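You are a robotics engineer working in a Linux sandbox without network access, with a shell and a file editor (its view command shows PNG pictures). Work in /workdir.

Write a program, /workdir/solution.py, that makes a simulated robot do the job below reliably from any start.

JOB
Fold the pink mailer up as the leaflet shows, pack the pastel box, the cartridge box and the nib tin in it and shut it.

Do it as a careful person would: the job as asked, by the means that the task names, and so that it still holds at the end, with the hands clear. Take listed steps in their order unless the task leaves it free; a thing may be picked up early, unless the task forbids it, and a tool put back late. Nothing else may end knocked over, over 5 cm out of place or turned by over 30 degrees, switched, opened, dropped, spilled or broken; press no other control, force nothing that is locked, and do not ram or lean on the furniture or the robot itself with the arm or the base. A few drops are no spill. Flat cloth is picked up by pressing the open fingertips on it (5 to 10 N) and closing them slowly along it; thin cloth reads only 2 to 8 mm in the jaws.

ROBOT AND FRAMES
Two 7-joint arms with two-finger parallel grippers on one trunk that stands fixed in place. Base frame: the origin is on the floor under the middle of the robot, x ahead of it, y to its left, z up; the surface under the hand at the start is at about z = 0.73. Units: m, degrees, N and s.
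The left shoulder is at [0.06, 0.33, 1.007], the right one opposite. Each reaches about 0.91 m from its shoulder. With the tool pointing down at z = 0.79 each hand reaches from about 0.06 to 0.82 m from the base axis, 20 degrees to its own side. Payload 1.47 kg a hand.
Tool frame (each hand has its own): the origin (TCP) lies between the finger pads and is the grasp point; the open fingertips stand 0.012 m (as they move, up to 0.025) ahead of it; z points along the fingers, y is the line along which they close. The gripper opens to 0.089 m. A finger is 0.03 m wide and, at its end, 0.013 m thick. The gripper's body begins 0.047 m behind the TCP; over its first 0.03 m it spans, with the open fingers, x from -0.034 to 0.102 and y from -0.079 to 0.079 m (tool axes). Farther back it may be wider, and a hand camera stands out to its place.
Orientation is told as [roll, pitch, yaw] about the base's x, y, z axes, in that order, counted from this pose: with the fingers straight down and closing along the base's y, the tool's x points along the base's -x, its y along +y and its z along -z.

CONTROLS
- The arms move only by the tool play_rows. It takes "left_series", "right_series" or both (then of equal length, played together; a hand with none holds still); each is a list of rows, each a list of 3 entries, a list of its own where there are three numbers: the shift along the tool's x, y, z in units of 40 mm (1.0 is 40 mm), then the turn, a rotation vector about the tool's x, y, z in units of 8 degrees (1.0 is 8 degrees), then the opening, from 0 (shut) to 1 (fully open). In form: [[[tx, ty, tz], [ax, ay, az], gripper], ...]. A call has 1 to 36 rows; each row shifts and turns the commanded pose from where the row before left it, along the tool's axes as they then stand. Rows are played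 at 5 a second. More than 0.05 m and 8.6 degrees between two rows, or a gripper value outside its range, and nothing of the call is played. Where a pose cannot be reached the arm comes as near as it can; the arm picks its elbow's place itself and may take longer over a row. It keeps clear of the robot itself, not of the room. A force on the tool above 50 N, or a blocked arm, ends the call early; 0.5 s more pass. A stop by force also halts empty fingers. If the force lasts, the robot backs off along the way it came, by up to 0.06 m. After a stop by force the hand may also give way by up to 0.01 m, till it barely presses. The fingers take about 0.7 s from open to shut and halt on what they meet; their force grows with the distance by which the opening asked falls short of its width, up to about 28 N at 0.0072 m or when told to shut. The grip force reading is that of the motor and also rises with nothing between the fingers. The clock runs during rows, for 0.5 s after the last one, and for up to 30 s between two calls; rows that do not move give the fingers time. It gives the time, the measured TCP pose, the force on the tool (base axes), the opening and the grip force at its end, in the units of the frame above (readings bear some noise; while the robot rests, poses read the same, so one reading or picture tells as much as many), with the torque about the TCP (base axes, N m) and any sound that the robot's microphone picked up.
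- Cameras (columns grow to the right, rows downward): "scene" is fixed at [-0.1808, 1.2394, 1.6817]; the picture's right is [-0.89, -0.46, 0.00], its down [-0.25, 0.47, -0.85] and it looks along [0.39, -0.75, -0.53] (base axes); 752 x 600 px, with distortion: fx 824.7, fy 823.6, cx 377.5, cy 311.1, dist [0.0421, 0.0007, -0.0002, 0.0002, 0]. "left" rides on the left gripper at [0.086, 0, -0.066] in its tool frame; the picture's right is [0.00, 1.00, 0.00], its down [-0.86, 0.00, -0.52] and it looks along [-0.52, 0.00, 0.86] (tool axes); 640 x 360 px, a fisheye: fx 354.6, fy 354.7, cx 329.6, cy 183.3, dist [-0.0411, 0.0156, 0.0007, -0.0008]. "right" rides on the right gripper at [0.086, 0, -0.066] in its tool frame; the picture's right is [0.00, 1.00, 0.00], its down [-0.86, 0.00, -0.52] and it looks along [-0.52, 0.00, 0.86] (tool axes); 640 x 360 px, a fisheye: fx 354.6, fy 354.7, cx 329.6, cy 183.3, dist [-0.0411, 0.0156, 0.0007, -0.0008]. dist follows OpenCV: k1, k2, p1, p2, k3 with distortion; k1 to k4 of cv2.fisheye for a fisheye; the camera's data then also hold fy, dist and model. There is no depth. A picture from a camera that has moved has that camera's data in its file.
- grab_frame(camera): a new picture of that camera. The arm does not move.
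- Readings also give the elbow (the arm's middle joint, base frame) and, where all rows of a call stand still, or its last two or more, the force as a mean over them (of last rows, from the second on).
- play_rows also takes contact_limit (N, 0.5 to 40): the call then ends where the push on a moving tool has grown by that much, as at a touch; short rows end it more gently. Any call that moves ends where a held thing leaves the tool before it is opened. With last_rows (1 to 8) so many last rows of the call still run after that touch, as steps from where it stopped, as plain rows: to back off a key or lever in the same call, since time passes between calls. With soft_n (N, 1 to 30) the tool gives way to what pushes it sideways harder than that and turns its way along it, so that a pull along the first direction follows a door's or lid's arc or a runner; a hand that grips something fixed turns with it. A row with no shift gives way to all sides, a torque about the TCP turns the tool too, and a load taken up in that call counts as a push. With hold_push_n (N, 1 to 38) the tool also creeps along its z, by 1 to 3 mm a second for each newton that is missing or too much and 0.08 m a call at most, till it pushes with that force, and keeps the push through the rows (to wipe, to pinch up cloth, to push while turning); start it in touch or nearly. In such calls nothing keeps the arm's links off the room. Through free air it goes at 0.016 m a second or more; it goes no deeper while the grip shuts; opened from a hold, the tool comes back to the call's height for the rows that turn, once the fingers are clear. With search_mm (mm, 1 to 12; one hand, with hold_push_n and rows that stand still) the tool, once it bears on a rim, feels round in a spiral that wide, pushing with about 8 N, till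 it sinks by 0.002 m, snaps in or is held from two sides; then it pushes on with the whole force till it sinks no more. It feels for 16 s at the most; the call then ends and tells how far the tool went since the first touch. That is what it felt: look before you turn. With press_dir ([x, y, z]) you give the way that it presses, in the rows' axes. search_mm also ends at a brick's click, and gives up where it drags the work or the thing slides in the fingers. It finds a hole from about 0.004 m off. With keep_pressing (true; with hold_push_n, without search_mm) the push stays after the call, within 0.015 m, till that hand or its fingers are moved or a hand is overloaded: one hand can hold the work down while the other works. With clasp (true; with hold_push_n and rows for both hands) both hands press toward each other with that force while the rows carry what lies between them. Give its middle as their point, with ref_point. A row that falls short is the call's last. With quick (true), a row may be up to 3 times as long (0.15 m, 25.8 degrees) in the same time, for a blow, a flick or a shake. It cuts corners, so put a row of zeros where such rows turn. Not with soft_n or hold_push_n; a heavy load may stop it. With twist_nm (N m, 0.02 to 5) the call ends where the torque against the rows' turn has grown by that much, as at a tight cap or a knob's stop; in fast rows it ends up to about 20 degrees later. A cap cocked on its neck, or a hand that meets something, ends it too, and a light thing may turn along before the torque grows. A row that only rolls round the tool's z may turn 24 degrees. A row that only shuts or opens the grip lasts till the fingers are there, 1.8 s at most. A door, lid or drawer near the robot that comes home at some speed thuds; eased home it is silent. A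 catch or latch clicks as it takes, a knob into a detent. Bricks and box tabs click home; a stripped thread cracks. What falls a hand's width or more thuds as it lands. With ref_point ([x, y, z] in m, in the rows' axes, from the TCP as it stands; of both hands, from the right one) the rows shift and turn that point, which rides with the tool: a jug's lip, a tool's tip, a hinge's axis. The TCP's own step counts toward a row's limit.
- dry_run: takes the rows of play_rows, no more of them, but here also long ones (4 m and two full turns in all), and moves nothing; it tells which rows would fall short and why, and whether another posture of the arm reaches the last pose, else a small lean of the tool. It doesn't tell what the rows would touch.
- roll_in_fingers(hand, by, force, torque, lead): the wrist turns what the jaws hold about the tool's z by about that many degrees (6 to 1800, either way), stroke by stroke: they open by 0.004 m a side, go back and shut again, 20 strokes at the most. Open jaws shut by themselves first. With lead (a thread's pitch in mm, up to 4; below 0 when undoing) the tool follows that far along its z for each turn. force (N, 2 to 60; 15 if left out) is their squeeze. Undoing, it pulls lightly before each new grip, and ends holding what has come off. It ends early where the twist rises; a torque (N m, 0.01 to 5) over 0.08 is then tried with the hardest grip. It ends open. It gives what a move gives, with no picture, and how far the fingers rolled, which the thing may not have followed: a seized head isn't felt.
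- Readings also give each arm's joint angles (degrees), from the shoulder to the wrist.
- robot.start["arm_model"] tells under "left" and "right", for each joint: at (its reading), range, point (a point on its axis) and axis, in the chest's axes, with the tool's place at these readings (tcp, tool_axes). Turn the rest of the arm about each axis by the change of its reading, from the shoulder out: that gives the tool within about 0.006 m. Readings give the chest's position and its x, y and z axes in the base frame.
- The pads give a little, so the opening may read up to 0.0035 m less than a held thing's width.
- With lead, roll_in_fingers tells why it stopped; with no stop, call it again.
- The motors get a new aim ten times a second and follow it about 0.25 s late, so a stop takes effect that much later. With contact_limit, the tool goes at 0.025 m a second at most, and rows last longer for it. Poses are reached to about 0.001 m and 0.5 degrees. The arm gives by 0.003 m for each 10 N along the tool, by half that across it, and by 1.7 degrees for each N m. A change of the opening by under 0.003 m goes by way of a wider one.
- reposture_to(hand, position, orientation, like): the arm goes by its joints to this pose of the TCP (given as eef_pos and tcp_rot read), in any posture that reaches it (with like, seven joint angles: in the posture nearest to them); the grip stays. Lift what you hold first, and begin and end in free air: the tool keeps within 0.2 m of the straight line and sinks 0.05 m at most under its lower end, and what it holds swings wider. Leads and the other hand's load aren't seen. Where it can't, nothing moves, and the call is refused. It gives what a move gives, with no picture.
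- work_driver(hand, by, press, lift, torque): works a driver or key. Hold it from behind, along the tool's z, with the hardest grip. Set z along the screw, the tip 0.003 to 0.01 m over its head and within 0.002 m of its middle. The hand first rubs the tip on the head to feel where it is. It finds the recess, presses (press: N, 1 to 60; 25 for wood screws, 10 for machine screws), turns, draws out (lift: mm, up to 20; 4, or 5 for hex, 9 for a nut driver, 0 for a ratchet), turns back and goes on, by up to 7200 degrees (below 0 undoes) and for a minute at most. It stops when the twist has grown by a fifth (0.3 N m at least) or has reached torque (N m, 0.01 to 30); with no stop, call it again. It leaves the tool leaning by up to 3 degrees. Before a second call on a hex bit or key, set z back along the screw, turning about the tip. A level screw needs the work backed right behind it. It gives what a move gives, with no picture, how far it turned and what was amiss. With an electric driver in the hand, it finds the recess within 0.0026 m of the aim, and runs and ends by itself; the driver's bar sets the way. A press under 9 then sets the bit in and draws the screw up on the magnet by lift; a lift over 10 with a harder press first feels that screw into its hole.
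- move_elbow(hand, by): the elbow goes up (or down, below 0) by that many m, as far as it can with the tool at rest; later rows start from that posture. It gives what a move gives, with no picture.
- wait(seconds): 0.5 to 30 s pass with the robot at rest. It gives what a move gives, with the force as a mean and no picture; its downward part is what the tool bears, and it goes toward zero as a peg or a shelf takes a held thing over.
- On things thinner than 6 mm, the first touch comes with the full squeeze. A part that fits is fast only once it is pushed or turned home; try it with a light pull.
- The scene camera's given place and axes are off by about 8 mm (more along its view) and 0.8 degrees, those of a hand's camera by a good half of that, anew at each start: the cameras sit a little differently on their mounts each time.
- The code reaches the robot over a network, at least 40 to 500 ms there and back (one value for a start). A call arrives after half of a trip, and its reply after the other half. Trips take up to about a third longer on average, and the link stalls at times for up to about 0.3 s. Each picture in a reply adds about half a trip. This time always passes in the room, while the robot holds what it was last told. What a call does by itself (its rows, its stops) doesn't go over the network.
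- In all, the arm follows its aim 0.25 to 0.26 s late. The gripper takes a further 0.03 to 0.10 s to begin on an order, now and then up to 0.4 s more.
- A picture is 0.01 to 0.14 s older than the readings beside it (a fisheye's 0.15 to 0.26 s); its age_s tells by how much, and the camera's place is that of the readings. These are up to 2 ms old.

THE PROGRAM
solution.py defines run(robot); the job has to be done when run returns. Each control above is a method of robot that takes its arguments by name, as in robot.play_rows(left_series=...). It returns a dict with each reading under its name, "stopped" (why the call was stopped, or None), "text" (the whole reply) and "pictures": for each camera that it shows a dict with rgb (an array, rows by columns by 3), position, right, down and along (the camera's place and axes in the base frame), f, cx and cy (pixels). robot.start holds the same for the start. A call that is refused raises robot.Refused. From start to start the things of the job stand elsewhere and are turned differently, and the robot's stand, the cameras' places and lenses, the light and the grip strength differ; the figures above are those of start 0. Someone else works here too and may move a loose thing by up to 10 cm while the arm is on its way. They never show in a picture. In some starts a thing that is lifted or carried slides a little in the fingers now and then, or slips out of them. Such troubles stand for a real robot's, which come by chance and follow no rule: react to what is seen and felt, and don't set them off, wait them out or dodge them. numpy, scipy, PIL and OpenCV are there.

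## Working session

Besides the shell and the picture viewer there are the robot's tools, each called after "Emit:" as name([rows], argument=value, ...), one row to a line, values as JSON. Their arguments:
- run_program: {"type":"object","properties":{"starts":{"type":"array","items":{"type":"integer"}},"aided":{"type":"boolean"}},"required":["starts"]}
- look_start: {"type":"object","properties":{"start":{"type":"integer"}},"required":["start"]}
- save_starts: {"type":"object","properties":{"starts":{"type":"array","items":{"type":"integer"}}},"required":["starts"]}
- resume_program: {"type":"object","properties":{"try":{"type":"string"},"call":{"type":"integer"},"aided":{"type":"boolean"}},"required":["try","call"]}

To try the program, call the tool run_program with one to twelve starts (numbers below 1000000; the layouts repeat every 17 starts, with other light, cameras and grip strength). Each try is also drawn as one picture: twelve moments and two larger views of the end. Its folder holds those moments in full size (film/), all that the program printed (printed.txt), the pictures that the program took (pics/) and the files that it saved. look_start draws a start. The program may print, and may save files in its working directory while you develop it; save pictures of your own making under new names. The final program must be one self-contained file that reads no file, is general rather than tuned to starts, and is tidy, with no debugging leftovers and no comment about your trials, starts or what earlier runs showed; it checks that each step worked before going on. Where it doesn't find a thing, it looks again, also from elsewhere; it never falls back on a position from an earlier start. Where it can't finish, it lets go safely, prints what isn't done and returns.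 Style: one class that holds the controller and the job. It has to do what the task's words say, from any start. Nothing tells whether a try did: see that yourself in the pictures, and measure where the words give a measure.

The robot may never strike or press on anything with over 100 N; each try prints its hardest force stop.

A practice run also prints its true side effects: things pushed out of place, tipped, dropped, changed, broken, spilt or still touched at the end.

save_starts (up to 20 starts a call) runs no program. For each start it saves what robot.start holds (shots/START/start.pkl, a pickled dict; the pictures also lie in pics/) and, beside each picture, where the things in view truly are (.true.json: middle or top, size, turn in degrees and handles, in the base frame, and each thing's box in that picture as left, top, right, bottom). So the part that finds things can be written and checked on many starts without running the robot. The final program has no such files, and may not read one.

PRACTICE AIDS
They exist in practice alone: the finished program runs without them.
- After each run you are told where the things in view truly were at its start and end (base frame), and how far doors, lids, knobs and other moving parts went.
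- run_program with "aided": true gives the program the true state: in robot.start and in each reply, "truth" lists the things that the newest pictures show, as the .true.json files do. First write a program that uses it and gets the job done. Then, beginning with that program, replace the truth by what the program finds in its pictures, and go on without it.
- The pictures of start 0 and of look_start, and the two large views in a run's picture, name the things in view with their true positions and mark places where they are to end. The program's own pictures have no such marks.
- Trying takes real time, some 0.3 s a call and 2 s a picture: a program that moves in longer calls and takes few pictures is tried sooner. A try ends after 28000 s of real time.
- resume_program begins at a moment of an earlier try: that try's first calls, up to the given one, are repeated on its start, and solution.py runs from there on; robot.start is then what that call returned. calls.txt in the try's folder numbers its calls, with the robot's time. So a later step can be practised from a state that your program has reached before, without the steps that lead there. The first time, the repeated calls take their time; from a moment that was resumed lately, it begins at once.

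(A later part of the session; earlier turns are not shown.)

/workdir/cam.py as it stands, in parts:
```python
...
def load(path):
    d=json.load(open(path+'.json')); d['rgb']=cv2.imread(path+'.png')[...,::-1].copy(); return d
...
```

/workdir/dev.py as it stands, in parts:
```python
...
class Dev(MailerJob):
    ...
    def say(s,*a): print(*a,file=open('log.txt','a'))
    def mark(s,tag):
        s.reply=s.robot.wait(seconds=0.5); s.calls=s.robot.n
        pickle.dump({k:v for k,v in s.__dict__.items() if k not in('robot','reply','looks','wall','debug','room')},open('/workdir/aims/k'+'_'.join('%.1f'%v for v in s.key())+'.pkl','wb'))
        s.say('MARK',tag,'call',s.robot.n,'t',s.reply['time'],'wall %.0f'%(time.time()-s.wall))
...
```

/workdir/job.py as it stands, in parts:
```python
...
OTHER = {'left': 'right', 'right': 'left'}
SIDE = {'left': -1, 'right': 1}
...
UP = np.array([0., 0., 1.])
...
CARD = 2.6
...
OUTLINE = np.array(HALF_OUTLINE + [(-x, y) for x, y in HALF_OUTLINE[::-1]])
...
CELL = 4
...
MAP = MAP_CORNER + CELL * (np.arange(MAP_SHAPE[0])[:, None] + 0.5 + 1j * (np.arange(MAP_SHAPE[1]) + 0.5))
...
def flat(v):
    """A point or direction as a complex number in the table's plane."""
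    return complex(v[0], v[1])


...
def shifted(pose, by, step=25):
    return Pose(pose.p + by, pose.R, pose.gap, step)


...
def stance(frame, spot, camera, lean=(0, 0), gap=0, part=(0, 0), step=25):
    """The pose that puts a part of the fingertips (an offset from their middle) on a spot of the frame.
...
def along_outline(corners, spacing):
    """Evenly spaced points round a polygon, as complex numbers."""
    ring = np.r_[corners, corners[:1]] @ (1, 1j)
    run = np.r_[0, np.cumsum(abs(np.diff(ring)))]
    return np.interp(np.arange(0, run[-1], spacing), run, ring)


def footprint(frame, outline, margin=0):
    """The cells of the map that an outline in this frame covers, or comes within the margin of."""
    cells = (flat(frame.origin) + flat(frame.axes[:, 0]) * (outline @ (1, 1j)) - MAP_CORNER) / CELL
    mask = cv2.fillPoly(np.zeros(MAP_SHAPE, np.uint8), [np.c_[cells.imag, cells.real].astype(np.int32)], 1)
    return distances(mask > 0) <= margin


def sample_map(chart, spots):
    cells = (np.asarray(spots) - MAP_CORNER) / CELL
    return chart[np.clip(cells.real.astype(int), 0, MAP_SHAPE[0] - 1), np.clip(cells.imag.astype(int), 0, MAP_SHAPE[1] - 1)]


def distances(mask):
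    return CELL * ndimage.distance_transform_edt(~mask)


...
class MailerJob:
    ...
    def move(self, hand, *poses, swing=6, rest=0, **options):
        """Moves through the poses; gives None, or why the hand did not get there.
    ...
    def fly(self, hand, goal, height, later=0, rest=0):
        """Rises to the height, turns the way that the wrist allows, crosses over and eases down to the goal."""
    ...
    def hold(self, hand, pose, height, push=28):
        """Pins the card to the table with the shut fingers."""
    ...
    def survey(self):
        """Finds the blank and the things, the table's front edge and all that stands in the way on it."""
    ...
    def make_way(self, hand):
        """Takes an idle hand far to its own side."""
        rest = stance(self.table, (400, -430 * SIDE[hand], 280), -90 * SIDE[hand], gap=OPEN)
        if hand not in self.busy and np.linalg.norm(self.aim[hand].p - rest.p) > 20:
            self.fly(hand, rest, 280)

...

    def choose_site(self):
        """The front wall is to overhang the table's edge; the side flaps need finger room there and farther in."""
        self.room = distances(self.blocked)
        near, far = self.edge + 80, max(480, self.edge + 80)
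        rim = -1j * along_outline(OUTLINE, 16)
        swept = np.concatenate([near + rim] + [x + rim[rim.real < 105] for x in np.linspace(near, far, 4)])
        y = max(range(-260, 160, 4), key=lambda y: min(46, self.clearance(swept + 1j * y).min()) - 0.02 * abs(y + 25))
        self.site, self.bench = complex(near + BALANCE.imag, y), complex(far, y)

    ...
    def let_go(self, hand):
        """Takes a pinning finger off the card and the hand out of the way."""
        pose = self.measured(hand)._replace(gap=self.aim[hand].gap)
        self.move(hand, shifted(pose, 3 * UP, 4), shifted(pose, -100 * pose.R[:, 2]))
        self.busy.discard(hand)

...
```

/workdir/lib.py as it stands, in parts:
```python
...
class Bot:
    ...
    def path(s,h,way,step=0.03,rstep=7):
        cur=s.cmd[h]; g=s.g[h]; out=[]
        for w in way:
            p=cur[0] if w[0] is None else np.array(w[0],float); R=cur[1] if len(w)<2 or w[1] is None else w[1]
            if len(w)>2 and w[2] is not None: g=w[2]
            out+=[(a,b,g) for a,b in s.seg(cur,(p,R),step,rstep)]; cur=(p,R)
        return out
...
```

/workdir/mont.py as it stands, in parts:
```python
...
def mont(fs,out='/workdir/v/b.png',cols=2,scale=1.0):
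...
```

View /workdir/runs/112_start16/film.png

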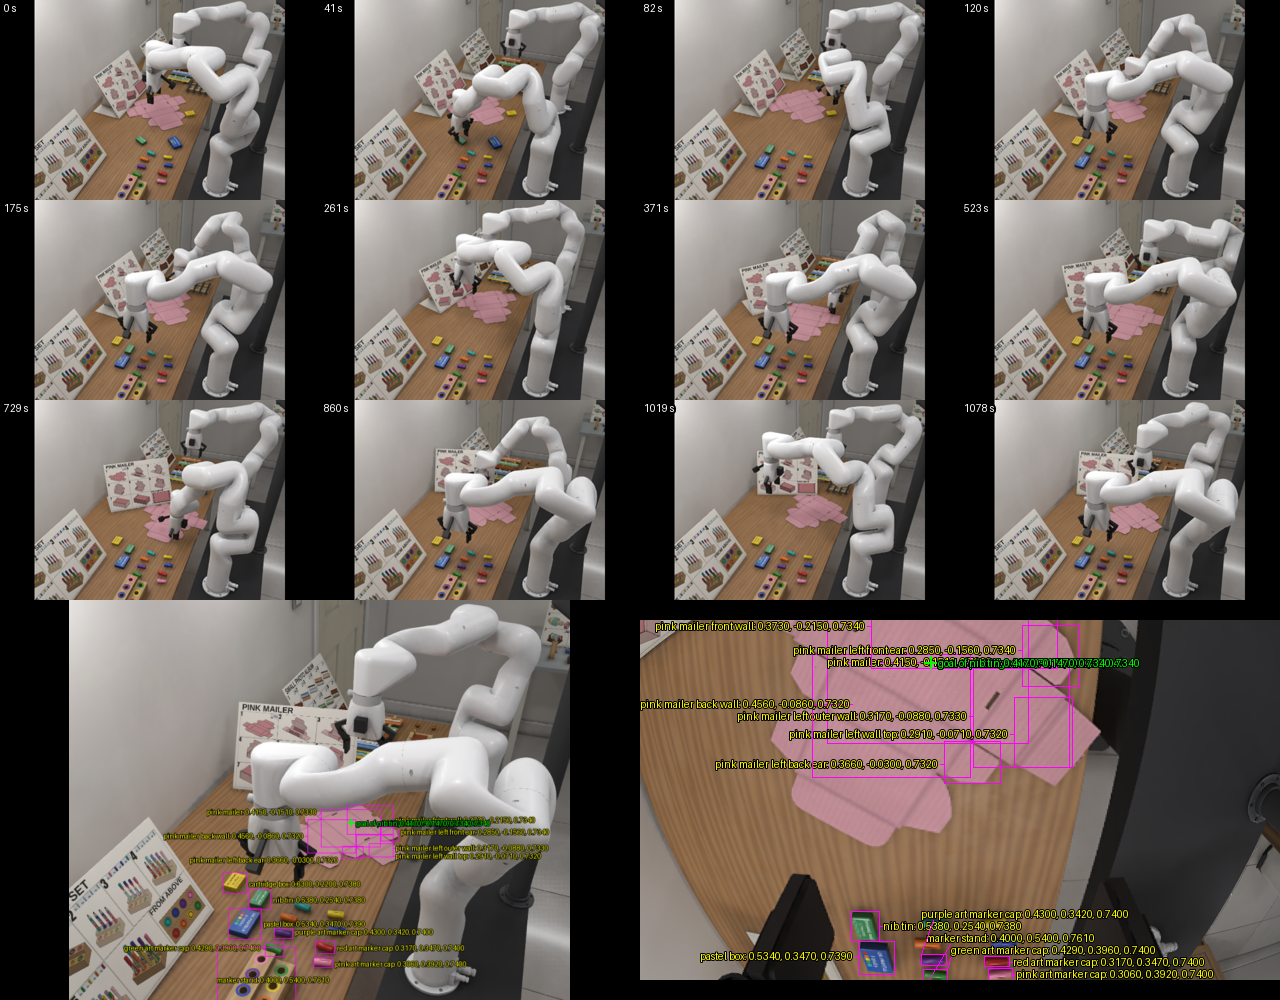

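```bash
cd /workdir; ls runs/112_start16/pics | grep png | head -80 | tr '\n' ' '; cat mont.py; python3 - <<'E'
import pickle
from job import *
L=pickle.load(open('runs/112_start16/looks.pkl','rb'))
for l in L:
    t=l['truth'].get('mailer leaflet'); m=l['truth'].get('pink mailer',{})
    print(l['n'],l['hand'],m.get('centre'),m.get('yaw'),m.get('foot_top_z'),t and (t['centre'],t['yaw'],t['tilt'],t['foot_top_z']))
E
```

```text
000_left.png 000_right.png 000_scene.png 004_left.png 005_right.png 009_left.png 010_right.png 015_left.png 016_right.png 020_left.png 031_left.png 033_left.png 044_left.png 047_left.png 058_left.png 072_right.png 084_right.png 094_right.png 106_right.png 110_left.png 111_right.png 115_left.png 116_right.png 119_left.png 120_right.png 132_right.png 140_right.png 150_right.png 158_right.png 165_right.png 177_left.png 185_right.png 189_left.png 190_right.png 193_left.png 194_right.png 197_left.png 198_right.png 208_right.png 211_left.png 212_right.png 215_left.png 216_right.png 220_left.png 221_right.png 232_left.png 243_right.png 246_left.png 247_right.png 250_left.png 251_right.png 255_left.png 256_right.png 264_right.png 268_left.png 269_right.png 272_left.png 273_right.png 276_left.png 277_right.png 287_right.png 300_right.png 315_left.png 328_right.png 342_right.png 345_left.png 346_right.png 350_left.png 351_right.png 354_left.png 355_right.png 363_right.png 371_right.png 374_left.png 375_right.png 378_left.png 379_right.png 382_left.png 383_right.png 395_right.png import sys,glob,cv2,numpy as np
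def mont(fs,out='/workdir/v/b.png',cols=2,scale=1.0):
    ims=[cv2.imread(f) for f in fs]
    h=max(i.shape[0] for i in ims); w=max(i.shape[1] for i in ims)
    o=[]
    for f,i in zip(fs,ims):
        c=np.zeros((h,w,3),np.uint8); c[:i.shape[0],:i.shape[1]]=i
        cv2.putText(c,f.split('/')[-1][:-4],(4,16),0,0.55,(0,255,255),1,cv2.LINE_AA); o.append(c)
    while len(o)%cols: o.append(np.zeros((h,w,3),np.uint8))
    m=np.vstack([np.hstack(o[i:i+cols]) for i in range(0,len(o),cols)])
    if scale!=1: m=cv2.resize(m,None,fx=scale,fy=scale,interpolation=cv2.INTER_AREA if scale<1 else cv2.INTER_CUBIC)
    cv2.imwrite(out,m)
if __name__=='__main__':
    run=glob.glob('/workdir/runs/%03d_*'%int(sys.argv[1]))[0]
    pat=sys.argv[2] if len(sys.argv)>2 else '*'
    fs=sorted(sum([glob.glob(run+'/pics/'+p+'.png') for p in pat.split(',')],[]))
    fs=[f for f in fs if '/000_' not in f or pat!='*']
    mont(fs,cols=int(sys.argv[3]) if len(sys.argv)>3 else 2,scale=float(sys.argv[4]) if len(sys.argv)>4 else 1)
3 left [0.559, -0.193, 0.733] 47.0 [0.73, 0.735] None
4 right [0.559, -0.194, 0.733] 47.0 [0.73, 0.735] None
7 left [0.563, -0.206, 0.733] 47.0 [0.73, 0.735] None
8 right [0.563, -0.207, 0.733] 47.0 [0.73, 0.735] None
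11 left [0.565, -0.213, 0.733] 47.0 [0.73, 0.735] ([0.813, -0.19, 0.863], -90.0, 0, [0.73, 0.995])
12 right [0.565, -0.213, 0.732] 47.0 [0.73, 0.735] ([0.813, -0.191, 0.863], -90.0, 0, [0.73, 0.995])
15 left [0.569, -0.223, 0.733] 48.0 [0.73, 0.735] None
23 left [0.572, -0.232, 0.732] 49.0 [0.73, 0.735] None
25 left [0.572, -0.234, 0.732] 49.0 [0.73, 0.735] None
33 left [0.574, -0.241, 0.733] 49.0 [0.73, 0.735] None
35 left [0.574, -0.243, 0.733] 49.0 [0.73, 0.735] None
43 left [0.576, -0.251, 0.733] 49.0 [0.73, 0.735] None
52 right [0.53, -0.233, 0.732] 41.0 [0.73, 0.735] None
61 right [0.539, -0.24, 0.732] 44.0 [0.73, 0.735] None
69 right [0.496, -0.088, 0.732] 15.0 [0.73, 0.735] ([0.76, -0.148, 0.863], -113.0, 0, [0.73, 0.995])
78 right [0.516, -0.267, 0.733] 33.0 [0.73, 0.735] None
81 left [0.516, -0.269, 0.732] 33.0 [0.73, 0.735] None
82 right [0.516, -0.269, 0.733] 33.0 [0.73, 0.735] None
85 left [0.515, -0.271, 0.733] 33.0 [0.73, 0.735] None
86 right [0.515, -0.271, 0.733] 33.0 [0.73, 0.735] None
89 left [0.515, -0.272, 0.732] 33.0 [0.73, 0.735] ([0.775, -0.246, 0.863], -105.0, 0, [0.73, 0.995])
90 right [0.515, -0.272, 0.733] 33.0 [0.73, 0.735] ([0.775, -0.246, 0.863], -105.0, 0, [0.73, 0.995])
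100 right [0.454, -0.117, 0.732] 5.0 [0.73, 0.735] None
107 right [0.456, -0.113, 0.733] 6.0 [0.73, 0.735] None
115 right [0.455, -0.156, 0.733] 11.0 [0.73, 0.735] None
122 right [0.455, -0.128, 0.732] 5.0 [0.73, 0.735] None
128 right [0.454, -0.182, 0.732] 10.0 [0.73, 0.735] None
139 left [0.475, -0.047, 0.732] -10.0 [0.73, 0.735] None
146 right [0.464, -0.079, 0.732] -6.0 [0.73, 0.735] None
149 left [0.463, -0.079, 0.733] -6.0 [0.73, 0.735] None
150 right [0.463, -0.079, 0.733] -6.0 [0.73, 0.735] None
153 left [0.462, -0.08, 0.733] -6.0 [0.73, 0.735] ([0.715, -0.194, 0.863], -142.0, 0, [0.73, 0.995])
154 right [0.462, -0.08, 0.733] -6.0 [0.73, 0.735] ([0.715, -0.194, 0.863], -142.0, 0, [0.73, 0.995])
157 left [0.461, -0.08, 0.733] -6.0 [0.73, 0.735] ([0.715, -0.194, 0.863], -142.0, 0, [0.73, 0.995])
158 right [0.461, -0.08, 0.733] -6.0 [0.73, 0.735] ([0.715, -0.194, 0.863], -142.0, 0, [0.73, 0.995])
166 right [0.438, -0.138, 0.733] 0.0 [0.73, 0.735] None
169 left [0.437, -0.138, 0.733] 0.0 [0.73, 0.735] None
170 right [0.437, -0.138, 0.733] 0.0 [0.73, 0.735] None
173 left [0.436, -0.139, 0.732] 0.0 [0.73, 0.735] ([0.705, -0.221, 0.863], -136.0, 0, [0.73, 0.995])
174 right [0.436, -0.139, 0.732] 0.0 [0.73, 0.735] ([0.705, -0.221, 0.863], -136.0, 0, [0.73, 0.995])
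177 left [0.435, -0.14, 0.733] 0.0 [0.73, 0.735] ([0.705, -0.221, 0.863], -136.0, 0, [0.73, 0.995])
178 right [0.435, -0.14, 0.733] 0.0 [0.73, 0.735] ([0.705, -0.221, 0.863], -136.0, 0, [0.73, 0.995])
188 left [0.453, -0.041, 0.733] -15.0 [0.73, 0.735] None
198 right [0.437, -0.076, 0.733] -10.0 [0.73, 0.735] None
201 left [0.435, -0.076, 0.733] -10.0 [0.73, 0.735] None
202 right [0.435, -0.076, 0.733] -10.0 [0.73, 0.735] None
205 left [0.434, -0.077, 0.732] -11.0 [0.73, 0.735] ([0.698, -0.197, 0.863], -146.0, 0, [0.73, 0.995])
206 right [0.434, -0.077, 0.732] -11.0 [0.73, 0.735] ([0.698, -0.197, 0.863], -146.0, 0, [0.73, 0.995])
209 left [0.434, -0.077, 0.733] -11.0 [0.73, 0.735] ([0.698, -0.197, 0.863], -146.0, 0, [0.73, 0.995])
210 right [0.433, -0.077, 0.733] -11.0 [0.73, 0.735] ([0.698, -0.197, 0.863], -146.0, 0, [0.73, 0.995])
218 right [0.413, -0.119, 0.733] -6.0 [0.73, 0.735] None
221 left [0.412, -0.12, 0.733] -6.0 [0.73, 0.735] None
222 right [0.412, -0.12, 0.732] -6.0 [0.73, 0.735] None
225 left [0.411, -0.121, 0.733] -6.0 [0.73, 0.735] ([0.691, -0.213, 0.863], -142.0, 0, [0.73, 0.995])
226 right [0.411, -0.121, 0.733] -6.0 [0.73, 0.735] ([0.691, -0.213, 0.863], -142.0, 0, [0.73, 0.995])
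229 left [0.41, -0.121, 0.732] -6.0 [0.73, 0.735] ([0.691, -0.213, 0.863], -142.0, 0, [0.73, 0.995])
230 right [0.41, -0.121, 0.732] -6.0 [0.73, 0.735] ([0.691, -0.213, 0.863], -142.0, 0, [0.73, 0.995])
239 right [0.485, -0.183, 0.733] -27.0 [0.73, 0.735] None
251 right [0.481, -0.192, 0.733] -27.0 [0.73, 0.735] None
265 left [0.476, -0.2, 0.732] -27.0 [0.73, 0.735] None
278 right [0.472, -0.207, 0.733] -28.0 [0.73, 0.735] None
291 right [0.467, -0.214, 0.733] -28.0 [0.73, 0.735] None
294 left [0.466, -0.214, 0.732] -28.0 [0.73, 0.735] None
295 right [0.466, -0.214, 0.733] -28.0 [0.73, 0.735] None
298 left [0.465, -0.215, 0.732] -28.0 [0.73, 0.735] None
299 right [0.464, -0.215, 0.733] -28.0 [0.73, 0.735] None
302 left [0.463, -0.215, 0.733] -28.0 [0.73, 0.735] ([0.721, -0.396, 0.863], -164.0, 0, [0.73, 0.995])
303 right [0.463, -0.215, 0.732] -28.0 [0.73, 0.735] ([0.721, -0.396, 0.863], -164.0, 0, [0.73, 0.995])
311 right [0.459, -0.217, 0.732] -28.0 [0.73, 0.735] None
318 right [0.417, -0.223, 0.733] -23.0 [0.73, 0.735] None
321 left [0.415, -0.223, 0.733] -23.0 [0.73, 0.735] None
322 right [0.415, -0.223, 0.733] -23.0 [0.73, 0.735] None
325 left [0.414, -0.224, 0.733] -23.0 [0.73, 0.735] ([0.698, -0.378, 0.863], -159.0, 0, [0.73, 0.995])
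326 right [0.414, -0.224, 0.733] -23.0 [0.73, 0.735] ([0.698, -0.378, 0.863], -159.0, 0, [0.73, 0.995])
329 left [0.413, -0.224, 0.733] -23.0 [0.73, 0.735] ([0.698, -0.378, 0.863], -159.0, 0, [0.73, 0.995])
330 right [0.413, -0.224, 0.733] -23.0 [0.73, 0.735] ([0.698, -0.378, 0.863], -159.0, 0, [0.73, 0.995])
341 right [0.481, -0.118, 0.733] -39.0 [0.73, 0.735] None
348 right [0.415, -0.15, 0.732] -33.0 [0.73, 0.735] None
```

```bash
cd /workdir; python3 - <<'E'
from mont import mont
r='runs/112_start16/pics/'
mont([r+f for f in('015_left.png','016_right.png','254_left.png' and '255_left.png','256_right.png','382_left.png','383_right.png')],cols=2)
E
```

```text
(no output)
```

View /workdir/v/b.png

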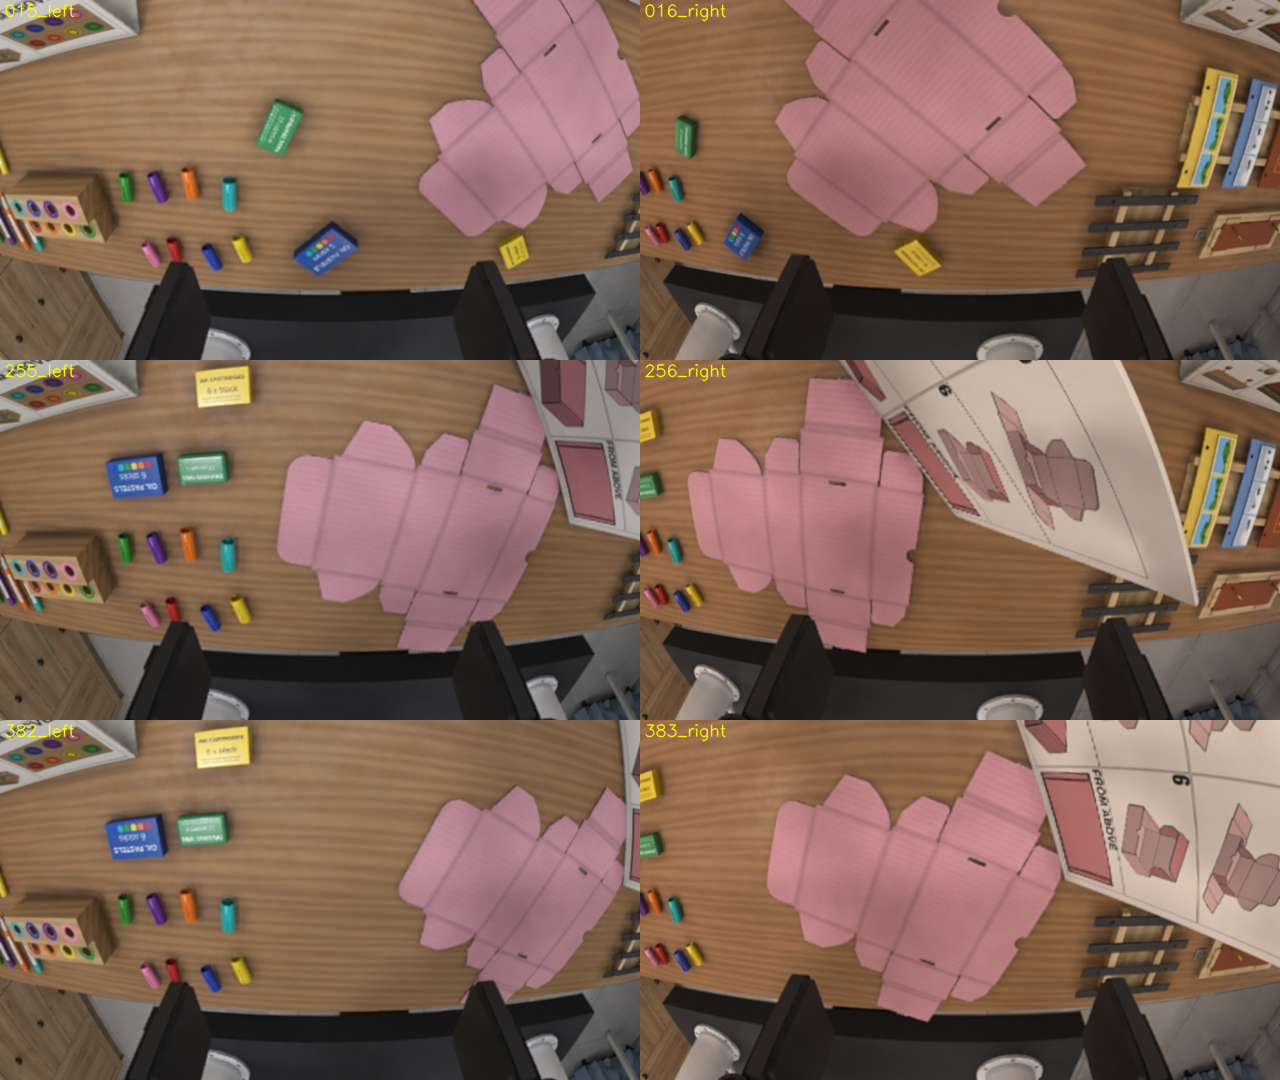

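```bash
cd /workdir; python3 - <<'E'
s=open('job.py').read()
s=s.replace('''    def choose_site(self):
''','''    def caught_corner(self):
        """The far end of the blank, if it reaches under the leaflet; else None."""
        rim = flat(self.box.origin) + flat(self.box.axes[:, 0]) * along_outline(OUTLINE, 6)
        far = rim[rim.real > rim.real.max() - 18]
        if sample_map(distances(self.blocked), far).min() <= CELL:
            return complex(far.real.max(), (far.imag.min() + far.imag.max()) / 2)
        return None

    def free_blank(self, corner):
        """Pins the blank and eases the leaflet back, just off its corner."""
        hand = 'right' if corner.imag < 0 else 'left'
        inside = MAP[distances(~footprint(self.box, OUTLINE)) > 20]
        spot = inside[(inside.real + 2 * abs(inside.imag - corner.imag)).argmin()]

        def finger(x, step):
            return stance(self.table, (corner.real + x, corner.imag, 20), 0, (-32, -22 * SIDE[hand]), step=step)
        self.make_way(hand)
        self.hold(OTHER[hand], stance(self.table, (spot.real, spot.imag, CARD), 90 * SIDE[hand], (-10, 18 * SIDE[hand])), 120)
        self.fly(hand, finger(-110, 25), 150)
        self.move(hand, finger(-40, 14))
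        for x in (-20, -12, -4, 4, 12):
            self.move(hand, finger(x, 3), rest=1)
        self.move(hand, finger(-30, 10), shifted(finger(-110, 25), 120 * UP))
        self.let_go(OTHER[hand])

    def choose_site(self):
''')
open('job.py','w').write(s)
E
cat > t3.py <<'E'
from dev import *
class T(Dev):
    def tell(s):
        for l in s.looks[-6:]:
            t=l['truth'].get('mailer leaflet'); m=l['truth'].get('pink mailer',{})
            s.say('TRUE',l['n'],m.get('centre'),m.get('yaw'),m.get('foot_top_z'),t and (t['centre'],t['yaw'],t['tilt']))
    def test(s):
        s.survey(); s.tell(); c=s.caught_corner(); s.say('CORNER',c,s.edge); s.mark('surveyed')
        if c is None: return
        s.free_blank(c); s.survey(); s.tell(); s.say('CORNER',s.caught_corner())
E
cat > solution.py <<'E'
import sys; sys.path.insert(0,'/workdir')
from t3 import *
def run(robot): T(robot).test()
E
```

```text
(no output)
```

Emit:
run_program(starts=[3,5,16], aided=true)

```text
start 3: the program ran to its end; ended at 28 s after 13 calls; force stops 0; side effects: none; picture: runs/120_start3/film.png
truly, at the start (base frame, m): pink mailer middle [0.592, -0.103, 0.732], turned 139.0 degrees; pastel box middle [0.47, 0.104, 0.739], turned -73.0 degrees; pink mailer inside top [0.59, -0.106, 0.734], turned 139.0 degrees; cartridge box middle [0.673, -0.003, 0.738], turned 89.0 degrees; nib tin middle [0.614, 0.153, 0.738], turned 45.0 degrees; pink mailer lid middle [0.493, -0.218, 0.732], turned to 0.0 degrees (shut 90.0, open 0.0); pink mailer right lid wing middle [0.42, -0.154, 0.732], turned to 0.2 degrees (shut 90.0, open 0.0); pink mailer tuck flap middle [0.446, -0.272, 0.732], turned to 0.1 degrees (shut 90.0, open 0.0); pink mailer back wall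 middle [0.542, -0.161, 0.732], turned to 0.8 degrees (shut 90.0, open 0.0); pink mailer right back ear middle [0.463, -0.091, 0.732], turned to 0.1 degrees (shut 90.0, open 0.0); pink mailer left lid wing middle [0.566, -0.281, 0.732], turned to 0.3 degrees (shut 90.0, open 0.0); pink mailer left back ear middle [0.623, -0.23, 0.732], turned to 0.2 degrees (shut 90.0, open 0.0); yellow art marker cap middle [0.428, 0.186, 0.74], turned 102.0 degrees; blue art marker cap middle [0.407, 0.236, 0.74], turned 102.0 degrees; pink mailer right outer wall middle [0.505, -0.027, 0.733], turned to -0.1 degrees (shut 90.0, open 0.0); teal art marker cap middle [0.52, 0.189, 0.74], turned 82.0 degrees
truly, at the end (base frame, m): pink mailer middle [0.606, -0.081, 0.732], turned 133.0 degrees; pastel box middle [0.462, 0.125, 0.739], turned -71.0 degrees; pink mailer inside top [0.603, -0.084, 0.734], turned 133.0 degrees; cartridge box middle [0.691, 0.012, 0.738], turned 104.0 degrees; nib tin middle [0.614, 0.153, 0.738], turned 45.0 degrees; pink mailer left lid wing middle [0.562, -0.256, 0.732], turned to 0.3 degrees (shut 90.0, open 0.0); pink mailer right front ear middle [0.588, 0.047, 0.734], turned to -0.0 degrees (shut 90.0, open 0.0); pink mailer left back ear middle [0.624, -0.21, 0.732], turned to 0.2 degrees (shut 90.0, open 0.0); teal art marker cap middle [0.52, 0.189, 0.74], turned 82.0 degrees; pink mailer lid middle [0.495, -0.185, 0.732], turned to 0.2 degrees (shut 90.0, open 0.0); pink mailer right inner wall middle [0.484, 0.048, 0.733], turned to 0.2 degrees (shut 90.0, open 0.0); pink mailer right wall top middle [0.505, 0.026, 0.733], turned to 0.3 degrees (shut 90.0, open 0.0); pink mailer back wall middle [0.55, -0.134, 0.732], turned to 0.9 degrees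 (shut 90.0, open 0.0); pink mailer right outer wall middle [0.526, 0.003, 0.733], turned to -0.0 degrees (shut 90.0, open 0.0); orange art marker cap middle [0.536, 0.241, 0.74], turned 89.0 degrees; pink mailer tuck flap middle [0.444, -0.234, 0.732], turned to 0.1 degrees (shut 90.0, open 0.0)
truly, parts that move: pink mailer lid turns from 90 (shut) to 0 (open) degrees: 0 at the start, 0 to 0.2 on the way, 0.2 at the end; pink mailer right lid wing turns from 90 (shut) to 0 (open) degrees: 0.2 at the start, 0.2 to 0.2 on the way, 0.2 at the end; pink mailer tuck flap turns from 90 (shut) to 0 (open) degrees: 0.1 at the start, 0.1 to 0.1 on the way, 0.1 at the end; pink mailer back wall turns from 90 (shut) to 0 (open) degrees: 0.8 at the start, 0.8 to 1 on the way, 0.9 at the end; pink mailer right back ear turns from 90 (shut) to 0 (open) degrees: 0.1 at the start, 0.1 to 0.1 on the way, 0.1 at the end; pink mailer left lid wing turns from 90 (shut) to 0 (open) degrees: 0.3 at the start, 0.3 to 0.3 on the way, 0.3 at the end; pink mailer left back ear turns from 90 (shut) to 0 (open) degrees: 0.2 at the start, 0.2 to 0.2 on the way, 0.2 at the end; pink mailer right outer wall turns from 90 (shut) to 0 (open) degrees: -0.1 at the start, -0.1 to -0 on the way, -0 at the end

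start 5: the program crashed; ended at 94 s after 63 calls; force stops 0; side effects: none; picture: runs/120_start5/film.png
truly, at the start (base frame, m): pink mailer middle [0.637, -0.206, 0.733], turned -112.0 degrees; pastel box middle [0.519, 0.044, 0.739], turned 146.0 degrees; pink mailer inside top [0.641, -0.208, 0.734], turned -112.0 degrees; cartridge box middle [0.692, 0.157, 0.738], turned 72.0 degrees; nib tin middle [0.61, 0.038, 0.738], turned 89.0 degrees; yellow art marker cap middle [0.528, 0.236, 0.74], turned 102.0 degrees; blue art marker cap middle [0.507, 0.286, 0.74], turned 102.0 degrees; pink mailer right front ear middle [0.527, -0.276, 0.732], turned to 1.0 degrees (shut 90.0, open 0.0); red art marker cap middle [0.517, 0.347, 0.74], turned 87.0 degrees; teal art marker cap middle [0.62, 0.239, 0.74], turned 82.0 degrees; pink mailer front wall middle [0.566, -0.178, 0.733], turned to 0.1 degrees (shut 90.0, open 0.0); pink art marker cap middle [0.506, 0.392, 0.74], turned 103.0 degrees; orange art marker cap middle [0.636, 0.291, 0.74], turned 89.0 degrees; pink mailer right outer wall middle [0.593, -0.314, 0.732], turned to 0.9 degrees (shut 90.0, open 0.0); pink mailer right wall top middle [0.581, -0.342, 0.732], turned to 0.1 degrees (shut 90.0, open 0.0); pink mailer right inner wall middle [0.57, -0.37, 0.732], turned to 0.1 degrees (shut 90.0, open 0.0)
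truly, at the end (base frame, m): pink mailer middle [0.68, -0.188, 0.733], turned -114.0 degrees; pastel box middle [0.519, 0.044, 0.739], turned 146.0 degrees; pink mailer inside top [0.683, -0.19, 0.734], turned -114.0 degrees; cartridge box middle [0.692, 0.157, 0.738], turned 72.0 degrees; nib tin middle [0.61, 0.038, 0.738], turned 89.0 degrees; pink mailer right front ear middle [0.568, -0.255, 0.732], turned to 0.9 degrees (shut 90.0, open 0.0); pink mailer front wall middle [0.61, -0.157, 0.733], turned to 0.0 degrees (shut 90.0, open 0.0); pink mailer right outer wall middle [0.632, -0.294, 0.732], turned to 0.8 degrees (shut 90.0, open 0.0); pink mailer lid middle [0.818, -0.25, 0.733], turned to 0.1 degrees (shut 90.0, open 0.0); pink mailer back wall middle [0.75, -0.22, 0.733], turned to -0.0 degrees (shut 90.0, open 0.0); pink mailer right wall top middle [0.62, -0.322, 0.732], turned to 0.1 degrees (shut 90.0, open 0.0); pink mailer right lid wing middle [0.778, -0.339, 0.732], turned to 1.0 degrees (shut 90.0, open 0.0); pink mailer right inner wall middle [0.607, -0.35, 0.732], turned to 0.1 degrees (shut 90.0, open 0.0); pink mailer tuck flap middle [0.883, -0.279, 0.733], turned to 1.3 degrees (shut 90.0, open 0.0); pink mailer right back ear middle [0.705, -0.316, 0.732], turned to 1.1 degrees (shut 90.0, open 0.0); mailer leaflet middle [0.984, -0.141, 0.863], turned -82.0 degrees
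truly, parts that move: pink mailer right front ear turns from 90 (shut) to 0 (open) degrees: 1 at the start, 0.7 to 1.1 on the way, 0.9 at the end; pink mailer front wall turns from 90 (shut) to 0 (open) degrees: 0.1 at the start, 0 to 0.1 on the way, 0 at the end; pink mailer right outer wall turns from 90 (shut) to 0 (open) degrees: 0.9 at the start, 0.5 to 1.1 on the way, 0.8 at the end; pink mailer right wall top turns from 90 (shut) to 0 (open) degrees: 0.1 at the start, 0.1 to 0.2 on the way, 0.1 at the end; pink mailer right inner wall turns from 90 (shut) to 0 (open) degrees: 0.1 at the start, 0.1 to 0.2 on the way, 0.1 at the end; pink mailer left front ear turns from 90 (shut) to 0 (open) degrees: -0.1 at the start, -0.1 to -0.1 on the way, -0.1 at the end; pink mailer right back ear turns from 90 (shut) to 0 (open) degrees: 1.1 at the start, 0.9 to 1.2 on the way, 1.1 at the end; pink mailer back wall turns from 90 (shut) to 0 (open) degrees: -0 at the start, -0.1 to -0 on the way, -0 at the end
Traceback (most recent call last):
  File "solution.py", line 3, in run
    def run(robot): T(robot).test()
                    ~~~~~~~~~~~~~^^
  File "/workdir/t3.py", line 10, in test
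    s.free_blank(c); s.survey(); s.tell(); s.say('CORNER',s.caught_corner())
                     ~~~~~~~~^^
  File "/workdir/job.py", line 564, in survey
    pictures = self.calibrate(500 - 65j, 300)
  File "/workdir/job.py", line 550, in calibrate
    raise RuntimeError('the flat mailer was not found')
RuntimeError: the flat mailer was not found

start 16: the program ran to its end; ended at 98 s after 39 calls; force stops 0; side effects: none; picture: runs/120_start16/film.png
truly, at the start (base frame, m): pink mailer middle [0.555, -0.184, 0.733], turned 45.0 degrees; pastel box middle [0.329, 0.118, 0.739], turned 135.0 degrees; pink mailer inside top [0.552, -0.181, 0.734], turned 45.0 degrees; cartridge box middle [0.324, -0.17, 0.738], turned 38.0 degrees; nib tin middle [0.509, 0.168, 0.738], turned 154.0 degrees; pink mailer left wall top middle [0.452, -0.288, 0.733], turned to -0.1 degrees (shut 90.0, open 0.0); pink mailer left inner wall middle [0.43, -0.31, 0.733], turned to 0.2 degrees (shut 90.0, open 0.0); pink mailer left outer wall middle [0.473, -0.266, 0.733], turned to -0.1 degrees (shut 90.0, open 0.0); pink mailer left front ear middle [0.534, -0.312, 0.735], turned to -0.1 degrees (shut 90.0, open 0.0); teal art marker cap middle [0.42, 0.239, 0.74], turned 82.0 degrees; pink mailer left back ear middle [0.427, -0.207, 0.732], turned to 0.4 degrees (shut 90.0, open 0.0); yellow art marker cap middle [0.328, 0.236, 0.74], turned 102.0 degrees; orange art marker cap middle [0.436, 0.291, 0.74], turned 89.0 degrees; pink mailer front wall middle [0.609, -0.237, 0.735], turned to -0.1 degrees (shut 90.0, open 0.0); pink mailer left lid wing middle [0.379, -0.146, 0.732], turned to 0.6 degrees (shut 90.0, open 0.0); album spacer middle [0.414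, -0.495, 0.747], turned -90.0 degrees
truly, at the end (base frame, m): pink mailer middle [0.601, -0.254, 0.733], turned 47.0 degrees; pastel box middle [0.329, 0.118, 0.739], turned 135.0 degrees; pink mailer inside top [0.598, -0.251, 0.734], turned 47.0 degrees; cartridge box middle [0.315, -0.177, 0.738], turned 33.0 degrees; nib tin middle [0.509, 0.168, 0.738], turned 154.0 degrees; pink mailer back wall middle [0.545, -0.202, 0.732], turned to 1.0 degrees (shut 90.0, open 0.0); pink mailer front wall middle [0.658, -0.306, 0.734], turned to -0.5 degrees (shut 90.0, open 0.0); pink mailer left back ear middle [0.474, -0.282, 0.732], turned to 0.5 degrees (shut 90.0, open 0.0); pink mailer left outer wall middle [0.523, -0.34, 0.733], turned to -0.3 degrees (shut 90.0, open 0.0); pink mailer lid middle [0.49, -0.152, 0.732], turned to 0.3 degrees (shut 90.0, open 0.0); pink mailer right back ear middle [0.618, -0.125, 0.732], turned to 0.5 degrees (shut 90.0, open 0.0); pink mailer right outer wall middle [0.68, -0.169, 0.733], turned to -0.1 degrees (shut 90.0, open 0.0); pink mailer left wall top middle [0.502, -0.362, 0.732], turned to -0.0 degrees (shut 90.0, open 0.0); pink mailer left front ear middle [0.585, -0.383, 0.734], turned to -0.1 degrees (shut 90.0, open 0.0); pink mailer left lid wing middle [0.424, -0.223, 0.732], turned to 0.7 degrees (shut 90.0, open 0.0); pink mailer right front ear middle [0.728, -0.227, 0.733], turned to -1.8 degrees (shut 90.0, open 0.0)
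truly, parts that move: pink mailer left wall top turns from 90 (shut) to 0 (open) degrees: -0.1 at the start, -0.1 to -0 on the way, -0 at the end; pink mailer left inner wall turns from 90 (shut) to 0 (open) degrees: 0.2 at the start, 0.1 to 0.2 on the way, 0.2 at the end; pink mailer left outer wall turns from 90 (shut) to 0 (open) degrees: -0.1 at the start, -0.3 to -0 on the way, -0.3 at the end; pink mailer left front ear turns from 90 (shut) to 0 (open) degrees: -0.1 at the start, -0.1 to -0.1 on the way, -0.1 at the end; pink mailer left back ear turns from 90 (shut) to 0 (open) degrees: 0.4 at the start, 0.4 to 0.5 on the way, 0.5 at the end; pink mailer front wall turns from 90 (shut) to 0 (open) degrees: -0.1 at the start, -0.5 to -0 on the way, -0.5 at the end; pink mailer left lid wing turns from 90 (shut) to 0 (open) degrees: 0.6 at the start, 0.4 to 0.7 on the way, 0.7 at the end; pink mailer back wall turns from 90 (shut) to 0 (open) degrees: 0.9 at the start, 0.8 to 1.2 on the way, 1 at the end
```

```bash
cd /workdir; for s in 3 5 16; do echo == $s; grep -v "circle:" runs/120_start$s/log.txt | grep -v THING | cut -c1-190 | head -34; done
```

```text
== 3
SEE 12 r calibrate:545<survey:564 [602.2 -87.3 135.3] err [-0.4 -0.5  0.3] q=0.97/0.3 
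TRUE 3 [0.595, -0.099, 0.732] 138.0 [0.73, 0.735] None
TRUE 4 [0.595, -0.098, 0.732] 138.0 [0.73, 0.735] None
TRUE 7 [0.599, -0.092, 0.733] 136.0 [0.73, 0.735] None
TRUE 8 [0.599, -0.092, 0.733] 136.0 [0.73, 0.735] None
TRUE 11 [0.602, -0.087, 0.732] 135.0 [0.73, 0.735] None
TRUE 12 [0.602, -0.087, 0.733] 135.0 [0.73, 0.735] None
CORNER None 332.0
MARK surveyed call 13 t 28.4 wall 46
== 5
SEE 12 r calibrate:545<survey:564 [ 654.7 -178.5 -120.2] err [-0.9  0.9 -0.1] q=0.99/0.4 
TRUE 3 [0.643, -0.199, 0.732] -115.0 [0.73, 0.735] None
TRUE 4 [0.643, -0.199, 0.733] -115.0 [0.73, 0.735] None
TRUE 7 [0.649, -0.186, 0.733] -118.0 [0.73, 0.735] None
TRUE 8 [0.649, -0.185, 0.733] -118.0 [0.73, 0.735] None
TRUE 11 [0.654, -0.179, 0.733] -120.0 [0.73, 0.735] None
TRUE 12 [0.654, -0.179, 0.733] -120.0 [0.73, 0.735] None
CORNER (897.550767527717-253.16710625637776j) 432.0
MARK surveyed call 13 t 28.6 wall 43
  14 r t=31 fly:377<make_way:597 tip=[345.4 -95.6 281.5] err=[-0.1 -1.9  1.5] F=[ 0.6 -0.3  0.1] gap=88.7 q=[6, -26, -19, 131, -9, 74, 82] el=1294 oF=[0.1 0.  0.2]
!  15 left fly:377<hold:387 left hand out of reach, approached as far as the arm can: row 10 (row 10: the arm is stretched; short by 0.034 m and 8.0 degrees)
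  15 l t=34 fly:377<hold:387 tip=[ 66.7 -88.9 134.9] err=[0. 0. 0.] F=[ 0.2 -0.5 -0.7] gap=0.0 q=[46, 66, 6, 28, -5, 86, 130] el=1079 oF=[ 0.1  0.4 -0.5]
  16 l t=38 hold:388<free_blank:762 tip=[115.7 -42.9   7.6] err=[2.2 3.9 9.9] F=[-0.4 -2.8 11.5] gap=0.0 q=[44, 61, 7, 65, -1, 33, 138] el=1103 oF=[-0.   0.2  0.3]
  17 l t=40 hold:392<free_blank:762 tip=[115.9 -42.8   7.3] err=[ 2.5  4.6 15.1] F=[-2.4 -5.1 18. ] gap=0.0 q=[45, 61, 6, 66, -1, 33, 138] el=1103 oF=[-0.1  0.3  0. ]
  18 l t=41 hold:392<free_blank:762 tip=[115.9 -42.8   7.4] err=[ 3.1  5.7 18.5] F=[-0.6 -0.4 17.7] gap=0.0 q=[44, 61, 6, 66, -1, 32, 137] el=1106 oF=[-0.1 -0.5  0.5]
!  19 right fly:377<free_blank:763 right hand out of reach, approached as far as the arm can: row 11 (row 11: the arm is stretched; short by 0.026 m and 5.0 degrees)
  19 r t=44 fly:377<free_blank:763 tip=[ 18.2 137.5 152.7] err=[0. 0. 0.] F=[ 0.9 -0.8  0.5] gap=0.2 q=[7, 66, -6, 25, 6, 89, 9] el=1082 oF=[-0.  -1.5 17.6]
  20 r t=48 free_blank:764 tip=[-37.4 212.5  22.5] err=[ 0.  -0.4  2.6] F=[-0.6 -0.7  0. ] gap=0.2 q=[-8, 63, 16, 68, 25, 21, -25] el=1095 oF=[-0.1 -0.4 17.8]
  21 r t=50 free_blank:766 tip=[-45.5 227.3  23.6] err=[ 1.9 -2.7  3.7] F=[ 7.3 -9.4  3.2] gap=0.2 q=[-6, 67, 15, 59, 23, 25, -23] el=1072 oF=[-1.9  3.8 16.4]
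  22 r t=52 free_blank:766 tip=[-49.  232.3  23.7] err=[ 2.5 -4.6  3.8] F=[  9.8 -13.9   5.6] gap=0.2 q=[-5, 69, 14, 55, 23, 27, -22] el=1061 oF=[-2.9  6.8 14.9]
  23 r t=53 free_blank:766 tip=[-54.9 239.6  23.8] err=[ 0.6 -4.2  3.9] F=[  7.4 -12.7   5.2] gap=0.2 q=[-4, 72, 13, 49, 22, 30, -20] el=1046 oF=[-4.5  7.1 14.4]
  24 r t=54 free_blank:766 tip=[-59.4 247.7  23.9] err=[ 0.2 -3.   4. ] F=[  8.2 -12.7   5.5] gap=0.2 q=[-3, 77, 12, 41, 21, 33, -19] el=1028 oF=[-4.1  8.2 15.9]
  25 r t=56 free_blank:766 tip=[-63.8 254.8  24.2] err=[-0.2 -2.8  4.3] F=[  7.6 -13.9   6.3] gap=0.2 q=[-2, 85, 12, 25, 18, 40, -16] el=980 oF=[-3.3  7.3 15.1]
  26 r t=60 free_blank:767 tip=[ -2.5 153.4 142.6] err=[-0.2  1.1  2.7] F=[ 0.8  0.5 -0.3] gap=0.2 q=[-10, 36, 16, 93, 32, 22, -27] el=1214 oF=[-3.3  4.2 16.8]
  27 l t=62 let_go:901<free_blank:768 tip=[ 94.1 -71.5  98.8] err=[ 1.4  0.6 -1.5] F=[-0.1  1.   0.3] gap=0.0 q=[43, 44, 7, 81, 0, 34, 136] el=1179 oF=[ 0.4 -0.5 -0.6]
SEE 39 r calibrate:545<survey:564 [ 681.5 -189.7 -115.8] err [3.3 4.8 0.1] q=0.99/3.8 
SEE 51 r calibrate:545<survey:564 [ 682.8 -192.8 -114.6] err [2.9 5.  0. ] q=0.99/3.9 
SEE 63 r calibrate:545<survey:564 [ 682.9 -193.2 -114.1] err [3.2 5.  0.1] q=0.99/3.9 
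== 16
SEE 12 r calibrate:545<survey:564 [ 565.  -214.    47.2] err [-0.4  0.1 -0.1] q=0.98/0.3 
TRUE 3 [0.559, -0.193, 0.733] 47.0 [0.73, 0.735] None
TRUE 4 [0.559, -0.194, 0.733] 47.0 [0.73, 0.735] None
TRUE 7 [0.563, -0.206, 0.733] 47.0 [0.73, 0.735] None
TRUE 8 [0.563, -0.207, 0.732] 47.0 [0.73, 0.735] None
TRUE 11 [0.565, -0.213, 0.733] 47.0 [0.73, 0.735] ([0.813, -0.191, 0.863], -90.0, 0)
TRUE 12 [0.565, -0.214, 0.732] 47.0 [0.73, 0.735] ([0.813, -0.191, 0.863], -90.0, 0)
CORNER (733.354227914713-95.8772573884193j) 232.0
MARK surveyed call 13 t 33.3 wall 48
  14 r t=36 fly:377<make_way:597 tip=[-271.3  -26.7  279.9] err=[-0.6 -1.2 -0.2] F=[-0.6  0.2  0. ] gap=88.9 q=[-3, -24, -11, 131, -5, 73, 78] el=1298 oF=[ 0.1  0.  -0.2]
  15 l t=40 fly:377<hold:387 tip=[-35.8 260.2  96. ] err=[ 0.3 -0.8 -0.2] F=[ 0.6 -0.3  0. ] gap=0.1 q=[31, 4, 22, 143, 7, 13, 137] el=1296 oF=[0.4 0.4 1.1]
  16 l t=43 hold:388<free_blank:762 tip=[-47.1 225.4   7. ] err=[-0.4 -3.4  9.3] F=[ 0.8  1.3 14.7] gap=0.1 q=[43, 24, 9, 136, -7, 0, 148] el=1255 oF=[ 0.4  0.2 -0.4]
  17 l t=45 hold:392<free_blank:762 tip=[-47.2 225.    6.9] err=[-0.7 -4.1 13.7] F=[ 0.3  4.8 21.6] gap=0.1 q=[44, 24, 8, 136, -7, 0, 148] el=1255 oF=[-0.2 -0.6  0. ]
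  18 l t=46 hold:392<free_blank:762 tip=[-47.2 224.9   6.8] err=[-0.8 -5.4 15.7] F=[ 2.3  3.8 25.4] gap=0.1 q=[44, 24, 8, 136, -7, 0, 148] el=1257 oF=[ 0.1  0.1 -0.5]
  19 r t=51 fly:377<free_blank:763 tip=[125.2  37.4  20.7] err=[-1.2  0.   0.7] F=[-0.6 -1.  -0.4] gap=0.2 q=[-10, 40, 37, 127, 25, -20, -15] el=1204 oF=[ 2.2  5.4 27.6]
  20 r t=53 free_blank:764 tip=[172.4 -13.9  20.9] err=[-1.5  0.2  0.9] F=[0.5 0.8 0. ] gap=0.2 q=[-3, 44, 28, 112, 26, -11, -16] el=1186 oF=[ 1.6  6.9 29.9]
  21 r t=56 free_blank:766 tip=[187.  -28.3  20.2] err=[-0.5  0.4  0.2] F=[-0.8  0.2  0.7] gap=0.2 q=[-1, 46, 25, 107, 25, -8, -15] el=1177 oF=[ 1.2  2.4 24.1]
  22 r t=57 free_blank:766 tip=[192.1 -31.7  19.3] err=[-0.7  2.8 -0.6] F=[-3.2  4.4  2.1] gap=0.2 q=[0, 47, 24, 105, 25, -6, -15] el=1174 oF=[ 1.3  4.1 28.3]
  23 r t=59 free_blank:766 tip=[196.9 -32.4  20. ] err=[-1.4  7.9  0.1] F=[-8.2  8.   5.2] gap=0.2 q=[1, 47, 23, 104, 25, -6, -15] el=1174 oF=[ 0.4 -3.1 19.6]
  24 r t=61 free_blank:766 tip=[202.9 -35.2  20.3] err=[-0.8 10.9  0.4] F=[-8.9 13.3  6.4] gap=0.2 q=[1, 48, 23, 102, 25, -4, -14] el=1165 oF=[ 3.5 -7.2 17.6]
  25 r t=62 free_blank:766 tip=[208.  -38.8  20.5] err=[-1.2 13.   0.6] F=[-11.6  15.4   8.5] gap=0.2 q=[2, 48, 22, 100, 25, -3, -14] el=1161 oF=[ 5.4 -4.4 20.8]
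  26 r t=66 free_blank:767 tip=[127.8  36.8 139.5] err=[ 1.4 -0.6 -0.5] F=[0.2 0.4 0. ] gap=0.2 q=[-4, 17, 31, 128, 36, -2, -14] el=1274 oF=[ 4.9 -2.  22.1]
  27 l t=68 let_go:901<free_blank:768 tip=[-34.9 256.3  98.3] err=[-1.5 -0.  -0.2] F=[-0.   0.6  0.5] gap=0.1 q=[34, 3, 20, 144, 6, 11, 138] el=1297 oF=[-0.1  0.6 -0.6]
SEE 39 r calibrate:545<survey:564 [ 600.8 -255.    47.2] err [-1.1 -0.2 -0.3] q=0.99/0.3 rfe=/-2
TRUE 30 [0.597, -0.241, 0.733] 47.0 [0.73, 0.735] None
TRUE 31 [0.597, -0.241, 0.733] 47.0 [0.73, 0.735] None
TRUE 34 [0.6, -0.249, 0.733] 47.0 [0.73, 0.735] None
TRUE 35 [0.6, -0.249, 0.732] 47.0 [0.73, 0.735] None
TRUE 38 [0.601, -0.254, 0.733] 47.0 [0.73, 0.735] None
TRUE 39 [0.601, -0.254, 0.733] 47.0 [0.73, 0.735] None
CORNER (769.2513672830795-137.00383746375945j)
```

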